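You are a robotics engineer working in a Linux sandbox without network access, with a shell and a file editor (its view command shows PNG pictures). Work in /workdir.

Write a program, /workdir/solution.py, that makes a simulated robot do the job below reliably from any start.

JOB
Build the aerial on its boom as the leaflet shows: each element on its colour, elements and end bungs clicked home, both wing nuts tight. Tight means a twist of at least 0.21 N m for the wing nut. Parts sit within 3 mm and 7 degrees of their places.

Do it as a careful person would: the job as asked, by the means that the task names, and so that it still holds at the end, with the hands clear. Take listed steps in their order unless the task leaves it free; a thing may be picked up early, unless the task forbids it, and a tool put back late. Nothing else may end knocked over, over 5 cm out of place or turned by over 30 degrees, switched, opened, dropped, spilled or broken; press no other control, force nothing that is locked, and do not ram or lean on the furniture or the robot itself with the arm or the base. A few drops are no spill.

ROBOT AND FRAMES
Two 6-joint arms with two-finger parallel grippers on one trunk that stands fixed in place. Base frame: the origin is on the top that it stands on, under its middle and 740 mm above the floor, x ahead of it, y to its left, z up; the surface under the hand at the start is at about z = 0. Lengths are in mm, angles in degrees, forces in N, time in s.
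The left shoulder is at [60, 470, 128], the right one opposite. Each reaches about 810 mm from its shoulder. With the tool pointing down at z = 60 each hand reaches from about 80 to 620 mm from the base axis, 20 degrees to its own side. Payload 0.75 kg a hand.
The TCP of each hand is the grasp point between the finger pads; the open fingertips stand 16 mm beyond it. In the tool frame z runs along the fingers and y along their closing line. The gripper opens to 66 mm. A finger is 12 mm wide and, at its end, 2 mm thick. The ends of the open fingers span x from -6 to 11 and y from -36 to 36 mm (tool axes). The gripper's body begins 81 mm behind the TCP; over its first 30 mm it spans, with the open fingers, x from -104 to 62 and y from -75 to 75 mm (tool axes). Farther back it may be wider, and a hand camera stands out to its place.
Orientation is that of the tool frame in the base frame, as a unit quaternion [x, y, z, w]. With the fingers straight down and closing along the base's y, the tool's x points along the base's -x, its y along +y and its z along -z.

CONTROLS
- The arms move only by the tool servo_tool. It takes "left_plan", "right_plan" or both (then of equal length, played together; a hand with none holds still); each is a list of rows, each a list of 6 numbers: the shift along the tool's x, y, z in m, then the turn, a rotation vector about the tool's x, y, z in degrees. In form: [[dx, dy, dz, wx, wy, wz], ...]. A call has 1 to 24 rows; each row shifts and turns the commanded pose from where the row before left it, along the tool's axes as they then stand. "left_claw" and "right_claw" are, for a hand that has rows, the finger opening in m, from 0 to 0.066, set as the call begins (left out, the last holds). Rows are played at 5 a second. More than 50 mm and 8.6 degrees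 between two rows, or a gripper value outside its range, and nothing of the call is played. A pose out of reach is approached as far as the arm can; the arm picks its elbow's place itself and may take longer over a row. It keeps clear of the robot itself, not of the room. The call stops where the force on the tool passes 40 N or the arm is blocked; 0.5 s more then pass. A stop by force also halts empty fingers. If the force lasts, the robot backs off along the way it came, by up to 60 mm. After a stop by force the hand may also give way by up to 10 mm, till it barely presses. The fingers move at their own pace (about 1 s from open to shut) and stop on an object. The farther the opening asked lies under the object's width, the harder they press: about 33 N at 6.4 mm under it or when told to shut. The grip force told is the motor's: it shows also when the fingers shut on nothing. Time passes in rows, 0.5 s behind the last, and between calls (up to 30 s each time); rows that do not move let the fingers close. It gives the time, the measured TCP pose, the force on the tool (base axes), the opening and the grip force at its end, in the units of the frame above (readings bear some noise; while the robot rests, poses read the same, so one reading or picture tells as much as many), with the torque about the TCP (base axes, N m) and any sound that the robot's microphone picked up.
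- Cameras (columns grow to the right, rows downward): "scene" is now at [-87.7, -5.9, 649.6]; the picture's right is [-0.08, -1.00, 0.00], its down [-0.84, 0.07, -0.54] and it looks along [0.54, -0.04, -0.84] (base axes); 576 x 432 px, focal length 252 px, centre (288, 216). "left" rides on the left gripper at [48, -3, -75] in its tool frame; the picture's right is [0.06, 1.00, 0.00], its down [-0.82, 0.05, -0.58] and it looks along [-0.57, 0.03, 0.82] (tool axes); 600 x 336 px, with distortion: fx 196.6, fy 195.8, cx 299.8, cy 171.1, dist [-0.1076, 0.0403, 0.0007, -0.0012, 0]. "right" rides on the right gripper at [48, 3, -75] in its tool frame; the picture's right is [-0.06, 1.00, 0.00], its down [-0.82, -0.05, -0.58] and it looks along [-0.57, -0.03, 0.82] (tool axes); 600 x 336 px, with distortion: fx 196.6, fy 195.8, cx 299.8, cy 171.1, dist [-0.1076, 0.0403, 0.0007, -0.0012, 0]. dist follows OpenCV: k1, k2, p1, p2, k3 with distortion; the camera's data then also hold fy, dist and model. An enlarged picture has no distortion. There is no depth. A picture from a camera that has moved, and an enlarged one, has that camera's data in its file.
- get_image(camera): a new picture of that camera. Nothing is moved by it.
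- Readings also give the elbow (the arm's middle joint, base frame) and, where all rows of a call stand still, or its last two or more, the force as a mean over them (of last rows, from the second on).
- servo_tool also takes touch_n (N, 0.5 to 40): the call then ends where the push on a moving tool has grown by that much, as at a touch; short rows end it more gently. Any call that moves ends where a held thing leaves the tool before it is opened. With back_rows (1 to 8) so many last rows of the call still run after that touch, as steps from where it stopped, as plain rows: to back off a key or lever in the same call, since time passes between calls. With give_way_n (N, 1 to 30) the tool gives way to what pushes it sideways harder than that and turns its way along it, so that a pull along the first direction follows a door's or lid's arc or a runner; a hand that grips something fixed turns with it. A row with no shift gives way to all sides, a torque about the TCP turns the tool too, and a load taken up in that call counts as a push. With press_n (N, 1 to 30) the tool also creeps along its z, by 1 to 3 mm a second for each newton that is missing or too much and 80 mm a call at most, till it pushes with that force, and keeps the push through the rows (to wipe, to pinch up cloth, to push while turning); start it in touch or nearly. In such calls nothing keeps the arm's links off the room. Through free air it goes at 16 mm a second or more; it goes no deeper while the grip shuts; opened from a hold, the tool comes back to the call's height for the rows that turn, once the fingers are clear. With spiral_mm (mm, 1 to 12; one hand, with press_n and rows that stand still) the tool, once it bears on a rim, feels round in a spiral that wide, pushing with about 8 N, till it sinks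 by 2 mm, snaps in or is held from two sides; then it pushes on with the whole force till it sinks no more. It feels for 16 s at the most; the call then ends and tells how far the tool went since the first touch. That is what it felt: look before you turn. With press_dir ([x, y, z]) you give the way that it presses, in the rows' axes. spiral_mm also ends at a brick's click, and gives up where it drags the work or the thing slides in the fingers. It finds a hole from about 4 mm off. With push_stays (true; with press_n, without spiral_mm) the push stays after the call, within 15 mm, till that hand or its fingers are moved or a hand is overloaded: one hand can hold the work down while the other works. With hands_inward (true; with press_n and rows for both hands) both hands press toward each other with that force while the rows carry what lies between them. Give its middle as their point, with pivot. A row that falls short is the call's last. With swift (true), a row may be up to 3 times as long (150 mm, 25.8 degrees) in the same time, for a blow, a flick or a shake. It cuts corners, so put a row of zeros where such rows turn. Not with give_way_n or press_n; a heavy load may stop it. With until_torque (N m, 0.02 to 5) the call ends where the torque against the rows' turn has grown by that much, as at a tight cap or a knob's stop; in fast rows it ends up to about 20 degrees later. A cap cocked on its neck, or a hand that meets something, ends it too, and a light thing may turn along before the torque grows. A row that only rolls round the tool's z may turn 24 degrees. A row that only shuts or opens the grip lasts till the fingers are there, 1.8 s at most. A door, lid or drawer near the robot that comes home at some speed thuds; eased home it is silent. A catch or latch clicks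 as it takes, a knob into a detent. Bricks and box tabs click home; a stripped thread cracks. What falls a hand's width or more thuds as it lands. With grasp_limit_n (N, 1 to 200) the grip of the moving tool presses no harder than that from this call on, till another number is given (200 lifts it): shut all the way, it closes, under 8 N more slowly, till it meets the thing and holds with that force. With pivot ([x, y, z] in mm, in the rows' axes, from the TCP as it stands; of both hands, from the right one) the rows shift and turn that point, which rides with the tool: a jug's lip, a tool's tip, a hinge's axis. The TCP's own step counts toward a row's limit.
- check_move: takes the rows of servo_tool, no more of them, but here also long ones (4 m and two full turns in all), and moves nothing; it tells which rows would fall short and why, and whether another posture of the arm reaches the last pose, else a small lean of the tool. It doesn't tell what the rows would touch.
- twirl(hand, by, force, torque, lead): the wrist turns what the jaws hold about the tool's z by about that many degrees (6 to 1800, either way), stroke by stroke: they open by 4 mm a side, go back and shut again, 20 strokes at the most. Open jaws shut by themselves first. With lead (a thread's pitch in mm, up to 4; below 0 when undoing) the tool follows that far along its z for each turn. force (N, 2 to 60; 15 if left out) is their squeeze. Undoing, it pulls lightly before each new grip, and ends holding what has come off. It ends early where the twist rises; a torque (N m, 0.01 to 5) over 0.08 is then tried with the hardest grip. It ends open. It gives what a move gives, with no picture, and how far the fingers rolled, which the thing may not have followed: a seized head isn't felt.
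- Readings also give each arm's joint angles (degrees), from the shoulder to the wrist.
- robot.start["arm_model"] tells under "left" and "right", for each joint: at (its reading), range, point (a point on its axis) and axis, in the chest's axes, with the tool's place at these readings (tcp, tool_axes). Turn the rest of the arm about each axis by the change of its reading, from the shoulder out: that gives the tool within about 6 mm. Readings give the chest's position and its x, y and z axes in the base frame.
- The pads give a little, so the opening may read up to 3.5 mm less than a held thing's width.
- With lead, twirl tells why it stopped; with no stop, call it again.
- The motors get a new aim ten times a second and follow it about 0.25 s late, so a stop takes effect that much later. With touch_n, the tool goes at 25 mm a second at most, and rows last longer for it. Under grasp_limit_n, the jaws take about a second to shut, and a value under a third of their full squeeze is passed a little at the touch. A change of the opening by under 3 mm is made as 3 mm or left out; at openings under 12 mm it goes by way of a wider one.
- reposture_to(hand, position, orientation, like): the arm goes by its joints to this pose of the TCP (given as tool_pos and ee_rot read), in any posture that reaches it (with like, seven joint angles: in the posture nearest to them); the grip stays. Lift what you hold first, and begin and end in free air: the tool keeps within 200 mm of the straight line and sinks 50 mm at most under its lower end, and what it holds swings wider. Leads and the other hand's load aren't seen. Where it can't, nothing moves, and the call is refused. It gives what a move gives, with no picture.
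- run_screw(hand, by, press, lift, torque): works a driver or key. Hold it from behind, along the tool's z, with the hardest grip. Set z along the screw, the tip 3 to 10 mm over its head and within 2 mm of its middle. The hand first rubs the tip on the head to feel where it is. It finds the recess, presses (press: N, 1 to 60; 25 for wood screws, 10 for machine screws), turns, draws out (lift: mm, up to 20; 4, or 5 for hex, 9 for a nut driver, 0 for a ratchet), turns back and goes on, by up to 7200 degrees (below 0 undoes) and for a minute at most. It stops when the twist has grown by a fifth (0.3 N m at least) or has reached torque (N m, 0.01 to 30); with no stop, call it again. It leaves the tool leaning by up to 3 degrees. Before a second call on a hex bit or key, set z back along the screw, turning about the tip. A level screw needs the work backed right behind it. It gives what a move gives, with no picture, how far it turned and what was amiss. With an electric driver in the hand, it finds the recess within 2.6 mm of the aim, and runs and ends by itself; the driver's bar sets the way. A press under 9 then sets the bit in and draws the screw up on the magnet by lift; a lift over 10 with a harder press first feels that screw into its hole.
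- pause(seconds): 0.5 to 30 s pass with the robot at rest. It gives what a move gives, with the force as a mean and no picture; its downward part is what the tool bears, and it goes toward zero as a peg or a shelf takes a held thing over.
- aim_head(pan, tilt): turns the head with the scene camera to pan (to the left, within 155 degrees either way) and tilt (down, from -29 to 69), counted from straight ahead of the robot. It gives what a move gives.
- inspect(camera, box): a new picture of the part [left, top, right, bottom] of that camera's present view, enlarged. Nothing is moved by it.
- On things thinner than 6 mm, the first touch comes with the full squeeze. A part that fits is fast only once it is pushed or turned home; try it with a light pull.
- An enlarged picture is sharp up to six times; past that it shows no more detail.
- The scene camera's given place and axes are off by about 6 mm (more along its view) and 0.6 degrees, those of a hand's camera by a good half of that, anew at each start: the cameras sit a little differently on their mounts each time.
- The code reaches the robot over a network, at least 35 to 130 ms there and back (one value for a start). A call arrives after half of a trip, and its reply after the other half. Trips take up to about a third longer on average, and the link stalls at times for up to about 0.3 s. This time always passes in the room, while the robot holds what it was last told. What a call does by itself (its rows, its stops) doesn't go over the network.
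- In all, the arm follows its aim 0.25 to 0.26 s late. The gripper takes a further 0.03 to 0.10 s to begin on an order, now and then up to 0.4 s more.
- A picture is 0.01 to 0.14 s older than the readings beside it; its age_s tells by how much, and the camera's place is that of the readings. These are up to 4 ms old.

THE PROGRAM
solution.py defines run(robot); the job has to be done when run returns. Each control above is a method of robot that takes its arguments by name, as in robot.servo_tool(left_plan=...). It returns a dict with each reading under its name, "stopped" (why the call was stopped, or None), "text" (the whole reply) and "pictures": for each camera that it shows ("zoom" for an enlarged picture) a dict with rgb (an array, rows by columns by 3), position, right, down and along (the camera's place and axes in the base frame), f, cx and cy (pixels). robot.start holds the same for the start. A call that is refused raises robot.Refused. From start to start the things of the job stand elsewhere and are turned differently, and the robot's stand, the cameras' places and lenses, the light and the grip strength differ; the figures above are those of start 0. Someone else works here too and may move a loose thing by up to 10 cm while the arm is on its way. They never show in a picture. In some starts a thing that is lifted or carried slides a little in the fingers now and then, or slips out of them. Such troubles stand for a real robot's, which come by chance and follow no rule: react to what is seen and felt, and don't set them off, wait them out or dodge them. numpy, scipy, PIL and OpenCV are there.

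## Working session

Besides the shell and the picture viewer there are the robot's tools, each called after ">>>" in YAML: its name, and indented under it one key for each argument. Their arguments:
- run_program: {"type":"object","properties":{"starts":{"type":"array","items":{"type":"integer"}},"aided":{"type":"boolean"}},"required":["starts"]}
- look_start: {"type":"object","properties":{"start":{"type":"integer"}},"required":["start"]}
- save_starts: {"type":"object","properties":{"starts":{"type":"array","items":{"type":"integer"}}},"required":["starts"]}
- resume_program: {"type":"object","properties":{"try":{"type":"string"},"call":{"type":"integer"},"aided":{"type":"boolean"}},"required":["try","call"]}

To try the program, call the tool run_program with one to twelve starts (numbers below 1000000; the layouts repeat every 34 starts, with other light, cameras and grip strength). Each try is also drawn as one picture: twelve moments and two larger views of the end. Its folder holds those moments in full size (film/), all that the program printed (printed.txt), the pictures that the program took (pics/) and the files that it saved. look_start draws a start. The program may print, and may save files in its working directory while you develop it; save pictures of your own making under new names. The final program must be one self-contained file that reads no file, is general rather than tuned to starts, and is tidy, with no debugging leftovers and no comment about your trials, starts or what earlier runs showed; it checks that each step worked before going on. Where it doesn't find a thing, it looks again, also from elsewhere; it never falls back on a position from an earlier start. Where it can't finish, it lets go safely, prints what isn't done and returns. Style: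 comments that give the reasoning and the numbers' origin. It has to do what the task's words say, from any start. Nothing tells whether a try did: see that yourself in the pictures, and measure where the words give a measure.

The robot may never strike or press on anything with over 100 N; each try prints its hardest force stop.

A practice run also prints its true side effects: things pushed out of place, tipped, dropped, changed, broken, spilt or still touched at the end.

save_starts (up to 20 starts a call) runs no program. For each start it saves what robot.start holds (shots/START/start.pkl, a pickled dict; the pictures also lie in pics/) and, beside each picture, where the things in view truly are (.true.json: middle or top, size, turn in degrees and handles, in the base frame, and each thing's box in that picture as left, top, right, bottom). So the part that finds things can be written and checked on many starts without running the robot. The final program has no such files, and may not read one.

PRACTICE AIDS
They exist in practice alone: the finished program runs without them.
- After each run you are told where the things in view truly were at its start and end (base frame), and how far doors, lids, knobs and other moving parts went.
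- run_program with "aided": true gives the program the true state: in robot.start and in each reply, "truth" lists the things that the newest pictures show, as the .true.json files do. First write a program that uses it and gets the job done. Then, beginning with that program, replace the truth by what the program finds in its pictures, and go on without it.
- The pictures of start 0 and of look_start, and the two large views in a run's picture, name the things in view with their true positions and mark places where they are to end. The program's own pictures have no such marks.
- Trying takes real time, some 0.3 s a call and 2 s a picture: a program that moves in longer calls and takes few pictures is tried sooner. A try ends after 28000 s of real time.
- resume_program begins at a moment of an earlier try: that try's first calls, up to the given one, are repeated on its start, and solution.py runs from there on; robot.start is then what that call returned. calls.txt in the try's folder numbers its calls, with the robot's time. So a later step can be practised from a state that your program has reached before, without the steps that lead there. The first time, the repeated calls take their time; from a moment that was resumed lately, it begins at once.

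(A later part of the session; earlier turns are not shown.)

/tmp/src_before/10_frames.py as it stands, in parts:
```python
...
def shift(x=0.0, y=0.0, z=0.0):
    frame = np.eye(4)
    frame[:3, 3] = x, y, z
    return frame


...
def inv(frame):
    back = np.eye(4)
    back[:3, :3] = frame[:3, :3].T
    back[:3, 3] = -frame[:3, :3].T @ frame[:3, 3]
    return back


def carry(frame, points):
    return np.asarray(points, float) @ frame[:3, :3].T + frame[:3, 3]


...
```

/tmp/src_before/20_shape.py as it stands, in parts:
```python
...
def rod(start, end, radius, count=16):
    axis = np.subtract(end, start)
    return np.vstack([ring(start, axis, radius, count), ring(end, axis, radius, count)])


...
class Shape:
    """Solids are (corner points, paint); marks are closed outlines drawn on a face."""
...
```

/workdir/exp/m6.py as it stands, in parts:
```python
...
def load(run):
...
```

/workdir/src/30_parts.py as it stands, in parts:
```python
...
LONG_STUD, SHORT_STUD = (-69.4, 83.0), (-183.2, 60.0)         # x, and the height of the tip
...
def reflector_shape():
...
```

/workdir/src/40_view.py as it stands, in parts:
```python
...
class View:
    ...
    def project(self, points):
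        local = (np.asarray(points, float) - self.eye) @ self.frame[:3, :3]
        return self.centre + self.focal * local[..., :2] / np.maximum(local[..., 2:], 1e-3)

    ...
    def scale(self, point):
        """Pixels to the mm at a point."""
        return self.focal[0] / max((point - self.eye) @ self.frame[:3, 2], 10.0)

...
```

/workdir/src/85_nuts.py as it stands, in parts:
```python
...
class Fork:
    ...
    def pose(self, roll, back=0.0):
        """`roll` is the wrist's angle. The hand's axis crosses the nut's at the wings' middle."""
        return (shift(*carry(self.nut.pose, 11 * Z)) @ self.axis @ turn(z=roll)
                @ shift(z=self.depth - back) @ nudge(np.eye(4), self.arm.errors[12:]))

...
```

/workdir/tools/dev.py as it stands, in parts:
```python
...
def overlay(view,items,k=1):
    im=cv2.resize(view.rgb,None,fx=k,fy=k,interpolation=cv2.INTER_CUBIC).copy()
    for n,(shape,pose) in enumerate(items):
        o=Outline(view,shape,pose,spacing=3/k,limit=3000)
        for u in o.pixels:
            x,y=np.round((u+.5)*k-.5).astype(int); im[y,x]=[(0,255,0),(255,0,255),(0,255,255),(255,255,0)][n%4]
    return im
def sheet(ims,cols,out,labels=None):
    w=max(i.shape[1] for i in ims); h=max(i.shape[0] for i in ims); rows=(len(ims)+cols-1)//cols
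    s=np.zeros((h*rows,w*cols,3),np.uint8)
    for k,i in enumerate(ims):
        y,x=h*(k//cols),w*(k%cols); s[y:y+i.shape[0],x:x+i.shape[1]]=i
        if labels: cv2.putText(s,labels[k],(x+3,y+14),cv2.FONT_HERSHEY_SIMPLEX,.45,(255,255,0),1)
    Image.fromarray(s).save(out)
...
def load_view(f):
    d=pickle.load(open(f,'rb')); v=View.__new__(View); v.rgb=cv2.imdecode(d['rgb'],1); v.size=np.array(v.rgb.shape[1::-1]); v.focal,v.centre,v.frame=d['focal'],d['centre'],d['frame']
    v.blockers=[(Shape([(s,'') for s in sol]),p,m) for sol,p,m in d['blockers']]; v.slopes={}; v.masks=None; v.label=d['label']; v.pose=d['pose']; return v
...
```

View /workdir/runs/040_start19/film.png

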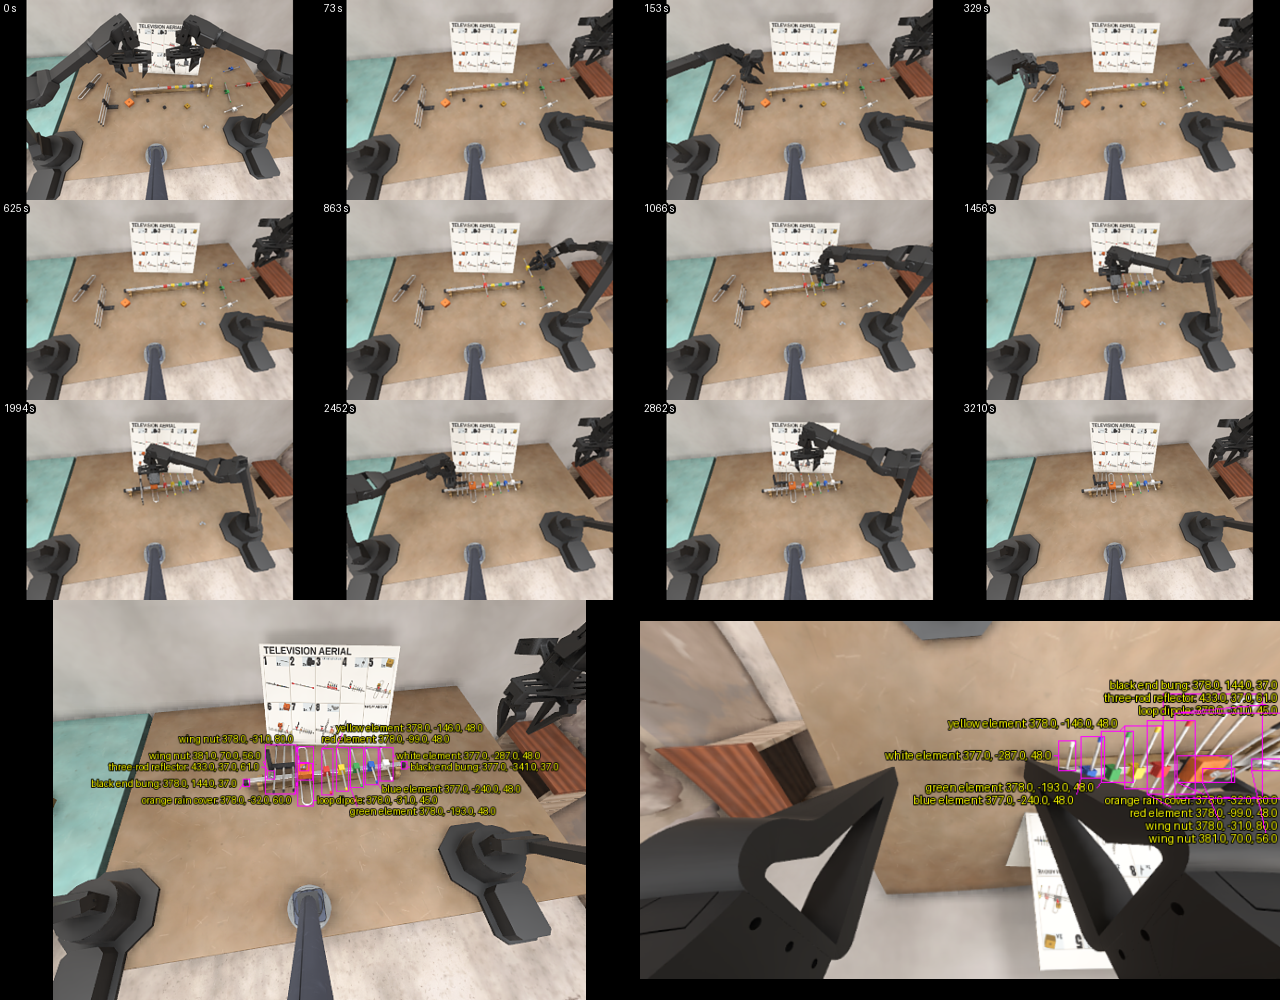

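```bash
cd /workdir; sed -n 418,495p runs/040_start16/printed.txt | cut -c1-150; echo ======; sed -n 473,516p runs/040_start19/printed.txt | cut -c1-150; echo =====; sed -n 432,470p runs/040_start8/printed.txt | cut -c1-150; cat tools/sheet.py
```

```text
MOVE 1239 second nut left 0 mount [111. -80.   9.] mount
[v244]  spot second nut 0.7 [ 0.56  0.02  1.55 -0.29 -0.07  0.23]
[v245]  spot second nut 0.72 [-0.04  0.12 -0.38 -0.11  0.    0.13]
  closed 12.2 13.6 [ 0.05 -0.25  1.26 -0.32  0.06  0.07]
[v246]  grip second nut 0.65 [ 0.31  0.07  0.56 -0.25  0.62  0.24] 12.2
[v247]  grip second nut 0.7 [-0.45 -0.04  0.6   0.09 -0.83 -0.12] 12.2
  aerial 0.79 [ 0.95  1.11 -1.71] [0.09 0.02 0.15]
[v248]  boom 0.7 [ 0.97  0.93 -1.68] [0.1  0.03 0.18]
  peck [0. 0.] [ 0.78 -2.63  6.54 -0.77 -0.56 -0.01] past entry -0.0 [-3.1  0.   0.7]
   push [ 0.28 -1.95  3.53 -0.45 -0.38 -0.01] [-2.42  1.56  6.23]
  peck [0.  1.2] [-0.14 -0.48  3.41 -0.07  0.04 -0.01] past entry 3.1 [-3.2  2.   7.8]
   push [ 0.06 -0.87  3.12 -0.38 -0.14 -0.01] [-1.54  1.17  5.91]
  peck [-1.04  0.6 ] [ 1.5  -0.43  5.7  -0.43 -0.7  -0.01] past entry 0.8 [ 0.1 -0.4  0.4]
   push [ 0.31  0.34  3.31 -0.53 -0.3   0.32] [0.79 0.04 1.68]
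  peck [-1.04 -0.6 ] [ 0.6   0.25  4.21 -0.13 -0.36 -0.01] past entry 2.3 [-1.   0.5 11.9]
  peck [ 0.  -1.2] [ 0.17 -0.74  4.82 -0.36 -0.46 -0.01] past entry 1.7 [-0.9 -0.1  5.7]
   push [-0.12 -1.25  4.24 -0.54 -0.3  -0.01] [-1.24  0.42  5.6 ]
  peck [ 1.04 -0.6 ] [ 0.84 -1.45  4.62 -0.05 -0.28  0.15] past entry 1.9 [-1.2 -0.9 12. ]
  peck [1.04 0.6 ] [ 0.24 -1.67  4.03 -0.23  0.04  0.31] past entry 2.5 [-2.5  1.5  7.1]
   push [-0.76 -1.96  1.84 -0.7  -0.32 -0.17] [-2.02  0.85 12.07]
[v249]  grip second nut 0.43 [ -8.88  -1.92 -16.36  -4.32  50.18  -3.3 ] 11.5
Trying again: the second nut can't be mounted as it is held
[v250]  grip second nut 0.45 [ 0.52  0.06 -1.92  0.77 -5.2   0.05] 11.5
[v251]  grip second nut 0.4 [ 4.83 -6.11  3.02  1.27 -0.12  9.83] 11.5
[v252]  spot second nut 0.6 [  2.44   7.63 -13.53   9.01 -44.67  27.51]
STATE 1329 wall 2175 cpu 214 sim 2364
MOVE 1336 second nut left 0 mount [466. 288.  11.] mount
[v253]  spot second nut 0.69 [ 0.05 -0.48  0.38 -0.12  0.02  0.09]
[v254]  spot second nut 0.73 [ 0.03  0.39 -0.5   0.27  0.12 -0.01]
  closed 12.2 13.6 [ 0.1  -0.15 -0.28 -0.14  0.04 -0.16]
[v255]  grip second nut 0.64 [-0.13  0.13  0.12 -0.54  0.13 -0.14] 12.2
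[v256]  grip second nut 0.61 [-0.31  0.04  0.49 -0.14 -0.39  0.19] 12.2
  aerial 0.76 [-2.84  0.81  1.09] [-0.04 -0.07 -0.06]
[v257]  boom 0.79 [-2.8   0.84  1.1 ] [-0.04 -0.07 -0.06]
  peck [0. 0.] [ 1.   -1.16  6.16 -0.57 -0.26 -0.02] past entry 0.3 [ 0.  -0.2  7.4]
   push [ 1.02 -3.33  3.98 -1.27 -0.86 -0.01] [ 1.02 -0.95  5.11]
  peck [0.  1.2] [ 1.18 -1.05  5.74 -0.48 -0.5  -0.18] past entry 0.8 [-0.7 -0.1  0.1]
   push [ 0.49 -0.47  1.54 -0.4  -0.42  0.16] [-1.29  1.36 -0.68]
[v258]  grip second nut 0.7 [ -1.93  -0.09  -1.47   1.13 -19.77  -4.71] 12.2
[v259]  grip second nut 0.57 [ 0.07 -0.13 -0.29  0.7   0.11 -0.36] 12.2
  aerial 0.69 [-1.73  0.3  -1.65] [ 0.17 -0.11 -0.07]
[v260]  boom 0.55 [-1.68  0.21 -1.65] [ 0.17 -0.11 -0.07]
  peck [0. 0.] [ 0.91 -1.71  6.73 -0.53 -0.46 -0.08] past entry -0.2 [-2.4  2.   7.4]
   push [ 0.62 -0.33  0.21 -0.28 -0.52  0.1 ] [-2.8   2.4   7.22]
[v261]  grip second nut 0.62 [ -0.55   0.39  -1.87   3.64  -0.62 -16.13] 11.5
[v262]  grip second nut 0.59 [ 0.22 -0.1  -0.09  0.73  0.11  0.22] 11.5
  aerial 0.7 [-2.22 -0.15 -1.49] [ 0.36 -0.11 -0.05]
[v263]  boom 0.44 [-1.91 -0.16 -1.47] [ 0.36 -0.11 -0.05]
  peck [0.  2.6] [ 1.4  -0.89  7.56 -0.65 -0.58  0.24] past entry -1.1 [-3.1  2.2  9.7]
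   push [ 1.2  -1.02  1.15 -0.17 -0.53 -0.05] [-2.57  1.7   8.66]
[v264]  grip second nut 0.59 [ 3.97 -0.37 -4.89  1.25 38.86 -0.18] 11.5
Trying again: the second nut does not go home
[v265]  grip second nut 0.62 [-0.24  0.01  0.35  0.08 -0.34 -0.67] 11.5
[v266]  grip second nut 0.72 [-0.35  0.06  0.41  0.18 -0.54 -0.  ] 11.5
[v267]  spot second nut 0.59 [ -0.15  -2.15  -5.87   9.76 -15.04   4.09]
STATE 1410 wall 2354 cpu 227 sim 2501
MOVE 1418 second nut left 28 move [227. 216.   9.] [230. 220.]
[v268]  spot second nut 0.58 [-0.09  0.06  0.59  0.06 -0.49 -0.41]
[v269]  spot second nut 0.66 [ 0.8  -0.01 -0.45  0.18 -0.46  0.71]
  closed 7.2 8.2 [-0.01 -0.74  0.28 -0.37 -0.04  0.37]
[v270]  grip second nut 0.52 [ 0.54  0.1  -0.3   1.27 -0.74  1.22] 7.2
[v271]  grip second nut 0.7 [ 0.14  0.01 -0.33 -0.63  0.12 -0.06] 7.2
[v272]  spot second nut 0.62 [-0.01  0.55  0.62  0.11 -0.27  0.78]
STATE 1440 wall 2392 cpu 232 sim 2552
MOVE 1448 second nut left 5 mount [230. 221.  10.] mount
[v273]  spot second nut 0.6 [ 0.64 -0.06  0.92  0.07  0.01 -0.24]
[v274]  spot second nut 0.67 [-0.21 -0.23  0.06 -0.2   0.21  0.09]
  closed 12.2 13.6 [ 0.17  0.38  0.46  0.09  0.05 -0.08]
[v275]  grip second nut 0.63 [-0.26  0.06  0.8  -0.17 -0.34 -0.  ] 12.2
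[v276]  grip second nut 0.63 [-0.17  0.02  0.16 -0.18 -0.31  0.07] 12.2
  aerial 0.79 [ 0.03  0.43 -1.75] [0.08 0.01 0.07]
[v277]  boom 0.33 [ 0.11  0.39 -1.75] [0.08 0.01 0.07]
  peck [0. 0.] [-0.3   0.35  1.86  0.15  0.16  0.15] past entry 4.6 [-0.4  0.9  7.7]
[v278]  grip second nut 0.59 [ 0.34  0.07 -0.08 -0.19 -0.28 -1.51] 12.2
  push [-0.09  0.36  1.65 -0.08 -0.09  0.16] [-1.45  1.11 14.89]
  aerial 0.55 [ 0.35 -0.14 -0.39] [-0.32  0.07  0.43]
[v279]  boom 0.92 [ 0.35 -0.24 -0.34] [-0.32  0.07  0.42]
  fork left 12 0
======
MOVE 1352 second nut left 0 mount [ 141. -109.   12.] mount
[v277]  spot second nut 0.65 [ 0.43 -3.85  2.72 -0.54  0.41 -0.13]
[v278]  spot second nut 0.67 [-0.24 -0.24 -0.03 -0.   -0.12 -0.16]
  closed 12.4 13.6 [-0.13 -1.17  0.11 -0.44  0.05 -0.14]
[v279]  grip second nut 0.68 [ 0.17  0.11  0.71 -0.6  -0.54 -0.29] 12.4
[v280]  grip second nut 0.62 [-0.42 -0.08  0.59  0.33 -0.63  0.23] 12.4
  aerial 0.44 [7.15 0.22 0.35] [ 0.05 -0.1  -0.45]
[v281]  boom 0.8 [7.15 0.29 0.36] [ 0.05 -0.11 -0.45]
  peck [0. 0.] [ 0.53 -0.56  5.49 -0.25 -0.32 -0.02] past entry 1.0 [-1.1  0.9  0.5]
   push [ 0.4  -1.67  3.91 -0.66 -0.57 -0.11] [ 0.61 -1.19  0.18]
  peck [0.  1.2] [ 1.   -0.14  4.5  -0.24 -0.32 -0.19] past entry 2.0 [-0.2 -0.7  6.7]
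   push [ 0.69 -1.15  3.51 -0.58 -0.48  0.21] [-0.79  1.32 -0.63]
  peck [-1.04  0.6 ] [-0.65 -0.65  4.17 -0.42  0.    0.29] past entry 2.3 [-1.7  1.7 -1.2]
   push [-0.16 -1.38  3.42 -0.42 -0.49  0.05] [-0.88  1.24 -0.42]
  peck [-1.04 -0.6 ] [-0.56 -1.56  1.96 -0.35 -0.08  0.05] past entry 4.5 [ 0.9 -1.9  3. ]
[v282]  grip second nut 0.59 [ -2.19   0.19  -0.15   0.59 -20.03  -5.3 ] 12.4
[v283]  grip second nut 0.61 [ -1.4   -0.06  -1.64  -0.4  -13.62  -0.71] 12.4
Trying again: the second nut can't be mounted as it is held
[v284]  grip second nut 0.6 [ 0.06  0.03 -0.19 -0.05 -0.3  -0.  ] 12.4
[v285]  grip second nut 0.74 [-0.17 -0.02  0.08  0.01 -0.55  0.43] 12.4
[v286]  spot second nut 0.72 [-0.21 -0.87  0.59 -0.18  0.46  0.21]
STATE 1420 wall 2301 cpu 283 sim 2484
MOVE 1428 second nut left 0 mount [470. 189.  10.] mount
[v287]  spot second nut 0.64 [ 1.19  0.17  0.7   0.11  0.17 -0.02]
[v288]  spot second nut 0.66 [-0.16 -0.01 -0.7  -0.23  0.07  0.04]
  closed 12.4 13.6 [ 0.54 -0.09  0.42 -0.13  0.01  0.02]
[v289]  grip second nut 0.69 [-0.38  0.01  0.73  0.29 -0.22 -0.16] 12.4
[v290]  grip second nut 0.67 [-0.2   0.18  0.39 -0.69 -0.01  0.17] 12.4
  aerial 0.47 [ 6.59 -0.24  0.44] [ 0.04 -0.05 -0.16]
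[v291]  boom 0.82 [ 6.59 -0.23  0.47] [ 0.05 -0.05 -0.18]
  peck [0. 0.] [-1.54 -0.52  0.31 -0.1   0.4   0.07] past entry 6.2 [-0.1  1.2 -0.3]
[v292]  grip second nut 0.59 [-0.27 -0.36  0.53  0.93 -0.48 10.82] 12.2
[v293]  grip second nut 0.65 [-0.06  0.18 -0.04 -0.59  0.05 -0.06] 12.2
  aerial 0.48 [ 6.62  0.22 -0.01] [0.02 0.08 0.24]
[v294]  boom 0.85 [6.6  0.16 0.04] [0.03 0.08 0.21]
  peck [0. 0.] [ 0.63 -1.35  1.52 -0.29 -0.19 -0.08] past entry 5.0 [ 1.2 -1.4  3.2]
[v295]  grip second nut 0.61 [-0.06  0.13  0.08 -0.34 -0.1   0.67] 12.2
  push [-0.9   0.47 -2.28  0.01  0.02 -0.1 ] [0.65 0.   6.3 ]
  aerial 0.27 [ 0.75  0.28 -0.  ] [-0.02  0.02 -0.06]
  fork left 12 0
[v296]  nut 0.26 [-175.9    -3.62   56.36] yaw -122
[v297]  nut 0.19 [-182.49    2.15   55.32] yaw -124
Trying again: the second nut is not on its stud
STATE 1477 wall 2397 cpu 291 sim 2587
=====
MOVE 1286 second nut left 0 mount [ 112. -109.   11.] mount
[v268]  spot second nut 0.62 [-0.94  1.08  1.75  0.26  0.03  0.64]
[v269]  spot second nut 0.67 [-0.68  0.25  0.52 -0.03  0.53 -0.02]
  closed 12.5 13.6 [-0.14 -0.8   0.63  0.11  0.01  0.07]
[v270]  grip second nut 0.63 [-0.61 -0.01  0.59  0.15  0.24  0.2 ] 12.5
[v271]  grip second nut 0.69 [-0.34  0.02  0.64 -0.17 -0.41 -0.18] 12.5
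  aerial 0.67 [-4.54  0.94 -0.97] [ 0.06 -0.01 -0.23]
[v272]  boom 0.66 [-4.55  1.1  -0.96] [ 0.06 -0.02 -0.24]
  peck [0. 0.] [ 1.21 -0.89  4.55 -0.15 -0.3   0.07] past entry 2.0 [-0.7  1.2  4.2]
   push [-0.18 -1.83  2.28 -0.82 -0.6   0.04] [ 0.58 -1.56  2.06]
[v273]  grip second nut 0.47 [ 1.29 -0.71 -1.93 12.49 21.05 30.05] 11.8
Trying again: the second nut can't be mounted as it is held
[v274]  grip second nut 0.52 [ 1.07  0.27 -1.14 -2.62  9.58 -1.21] 11.8
[v275]  grip second nut 0.75 [-0.2   0.63  0.11 -9.26 -0.18 -3.41] 11.8
[v276]  spot second nut 0.58 [-0.68 -0.84  2.81 -0.4   0.62 -0.19]
STATE 1326 wall 2095 cpu 261 sim 2294
MOVE 1334 second nut left 10 move [139. 219.  12.] [140. 250.]
[v277]  spot second nut 0.6 [-0.55  0.13 -1.26 -0.28 -0.16 -0.2 ]
[v278]  spot second nut 0.67 [-0.03 -0.09 -0.12  0.1   0.09 -0.36]
  closed 7.2 8.2 [-0.22 -0.67  0.56 -0.26  0.02  0.07]
[v279]  grip second nut 0.75 [ 0.75 -0.47 -0.41  0.81 -0.75 -0.75] 7.2
[v280]  grip second nut 0.79 [ 0.04  0.02 -0.03 -0.51 -0.26 -0.34] 7.2
[v281]  spot second nut 0.61 [-1.42 -0.42  1.51 -0.43  0.36 -1.01]
STATE 1353 wall 2127 cpu 265 sim 2340
MOVE 1361 second nut left 0 mount [139. 250.  11.] mount
[v282]  spot second nut 0.62 [-1.33 -1.05  1.08  0.19 -0.24 -0.08]
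[v283]  spot second nut 0.64 [-0.23 -0.02  0.45  0.09  0.29  0.14]
  closed 12.5 13.6 [-0.46 -0.44 -0.26 -0.24 -0.01  0.01]
[v284]  grip second nut 0.65 [-0.07 -0.04  0.1  -0.11  0.21  0.15] 12.5
[v285]  grip second nut 0.69 [-0.39  0.13  0.56 -0.45 -0.4  -0.2 ] 12.5
  aerial 0.84 [ 4.93  0.55 -1.07] [ 0.06 -0.04 -0.33]
[v286]  boom 0.79 [ 4.86  0.65 -1.06] [ 0.05 -0.04 -0.32]
  peck [0. 0.] [ 0.67 -2.15  2.84 -0.49 -0.21  0.04] past entry 3.7 [ 1.4 -1.2  7.4]
   push [ 0.65 -2.14  2.83 -0.65 -0.21 -0.29] [-0.45 -1.02  3.52]
  peck [0.  1.2] [-0.07  0.48  4.38 -0.42 -0.3   0.52] past entry 2.1 [-0.3 -0.3  1.8]
   push [-0.4  -0.41  2.23 -0.07  0.03 -0.29] [-2.23  2.    0.45]
[v287]  grip second nut 0.39 [ -8.8    1.02 -14.06   2.86  58.11   1.99] 11.8
Trying again: the second nut can't be mounted as it is held
[v288]  grip second nut 0.4 [-0.17  0.   -0.04  0.15 -0.79  0.63] 11.8
import sys
from PIL import Image, ImageDraw
# usage: sheet.py out cols scale files...
out=sys.argv[1]; cols=int(sys.argv[2]); sc=float(sys.argv[3]); fs=sys.argv[4:]
ims=[Image.open(f).convert('RGB') for f in fs]
ims=[im.resize((int(im.width*sc),int(im.height*sc)),Image.LANCZOS) for im in ims]
w=max(i.width for i in ims); h=max(i.height for i in ims)
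rows=(len(ims)+cols-1)//cols
s=Image.new('RGB',(w*cols,h*rows))
for k,im in enumerate(ims):
    s.paste(im,(w*(k%cols),h*(k//cols)))
    ImageDraw.Draw(s).text((w*(k%cols)+3,h*(k//cols)+3),'/'.join(fs[k].split('/')[-3::2]),fill=(255,0,255))
s.save(out)
```

```bash
cd /workdir; python3 tools/sheet.py /tmp/a.png 3 0.85 runs/040_start16/v{247,248,249,257,258,277}.jpg runs/040_start19/v{281,282,291}.jpg runs/040_start8/v{272,273,286}.jpg
```

```text
(no output)
```

View /tmp/a.png

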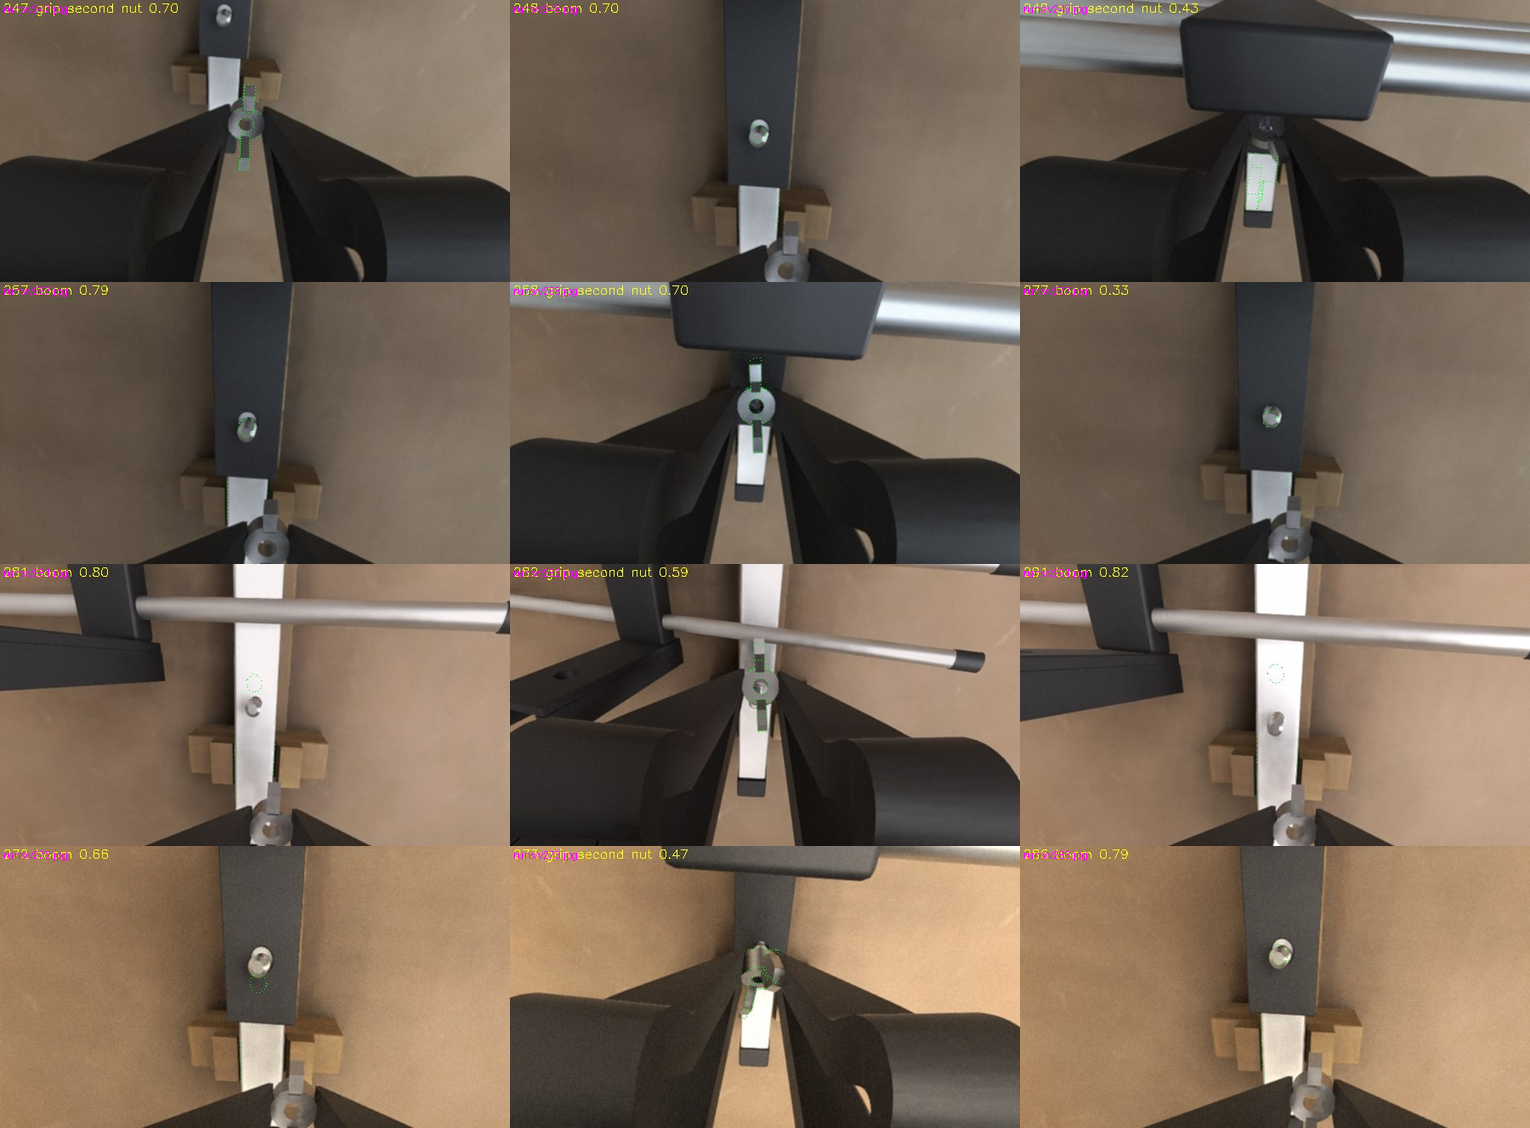

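```bash
cd /workdir; cat > /tmp/t.py <<'E'
exec(open('/workdir/tools/dev.py').read())
ims=[];L=[]
for run,ns in (('040_start16',(248,257,260,263,277)),('040_start8',(272,286)),('038_start1',[int(f[-7:-4]) for f in sorted(glob.glob('/workdir/runs/038_start1/v*.pkl')) if 'boom' in pickle.load(open(f,'rb'))['label']][-2:-1])):
    for n in ns:
        v=load_view(f'/workdir/runs/{run}/v{n:03d}.pkl'); c=v.project(carry(v.pose,(SHORT_STUD[0],0,SHORT_STUD[1])))
        v.blockers=[]; k=4
        im=overlay(v,[(Shape([(rod((SHORT_STUD[0],0,49.5),(SHORT_STUD[0],0,60),2.3,32),'s')]),v.pose),(Shape([(reflector_shape().solids[0],'s')],reflector_shape().marks),v.pose@shift(SHORT_STUD[0],0,36))],k)
        x,y=(c*k).astype(int); ims.append(im[max(0,y-170):y+270,x-190:x+190]); L.append('%s %d'%(run,n)); print(n,carry(inv(v.pose),v.eye)-(SHORT_STUD[0],0,60), v.scale(carry(v.pose,(SHORT_STUD[0],0,60))))
sheet(ims,4,'/tmp/a.png',L)
E
python3 /tmp/t.py
```

```text
248 [ 11.29  -6.8  112.76] 3.852079313770826
257 [ 17.    -6.37 103.13] 4.002608763187678
260 [-15.16  -4.73 115.45] 3.2539314573240254
263 [-16.71  -1.36 112.95] 3.1078224164191477
277 [ 13.13  -4.61 107.39] 3.852771512657904
272 [ 13.76  -8.   101.31] 4.2582840635794525
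286 [  7.82  -8.19 101.53] 4.289947853300079
66 [ 14.51  -9.49 113.93] 3.7397508802747974
```

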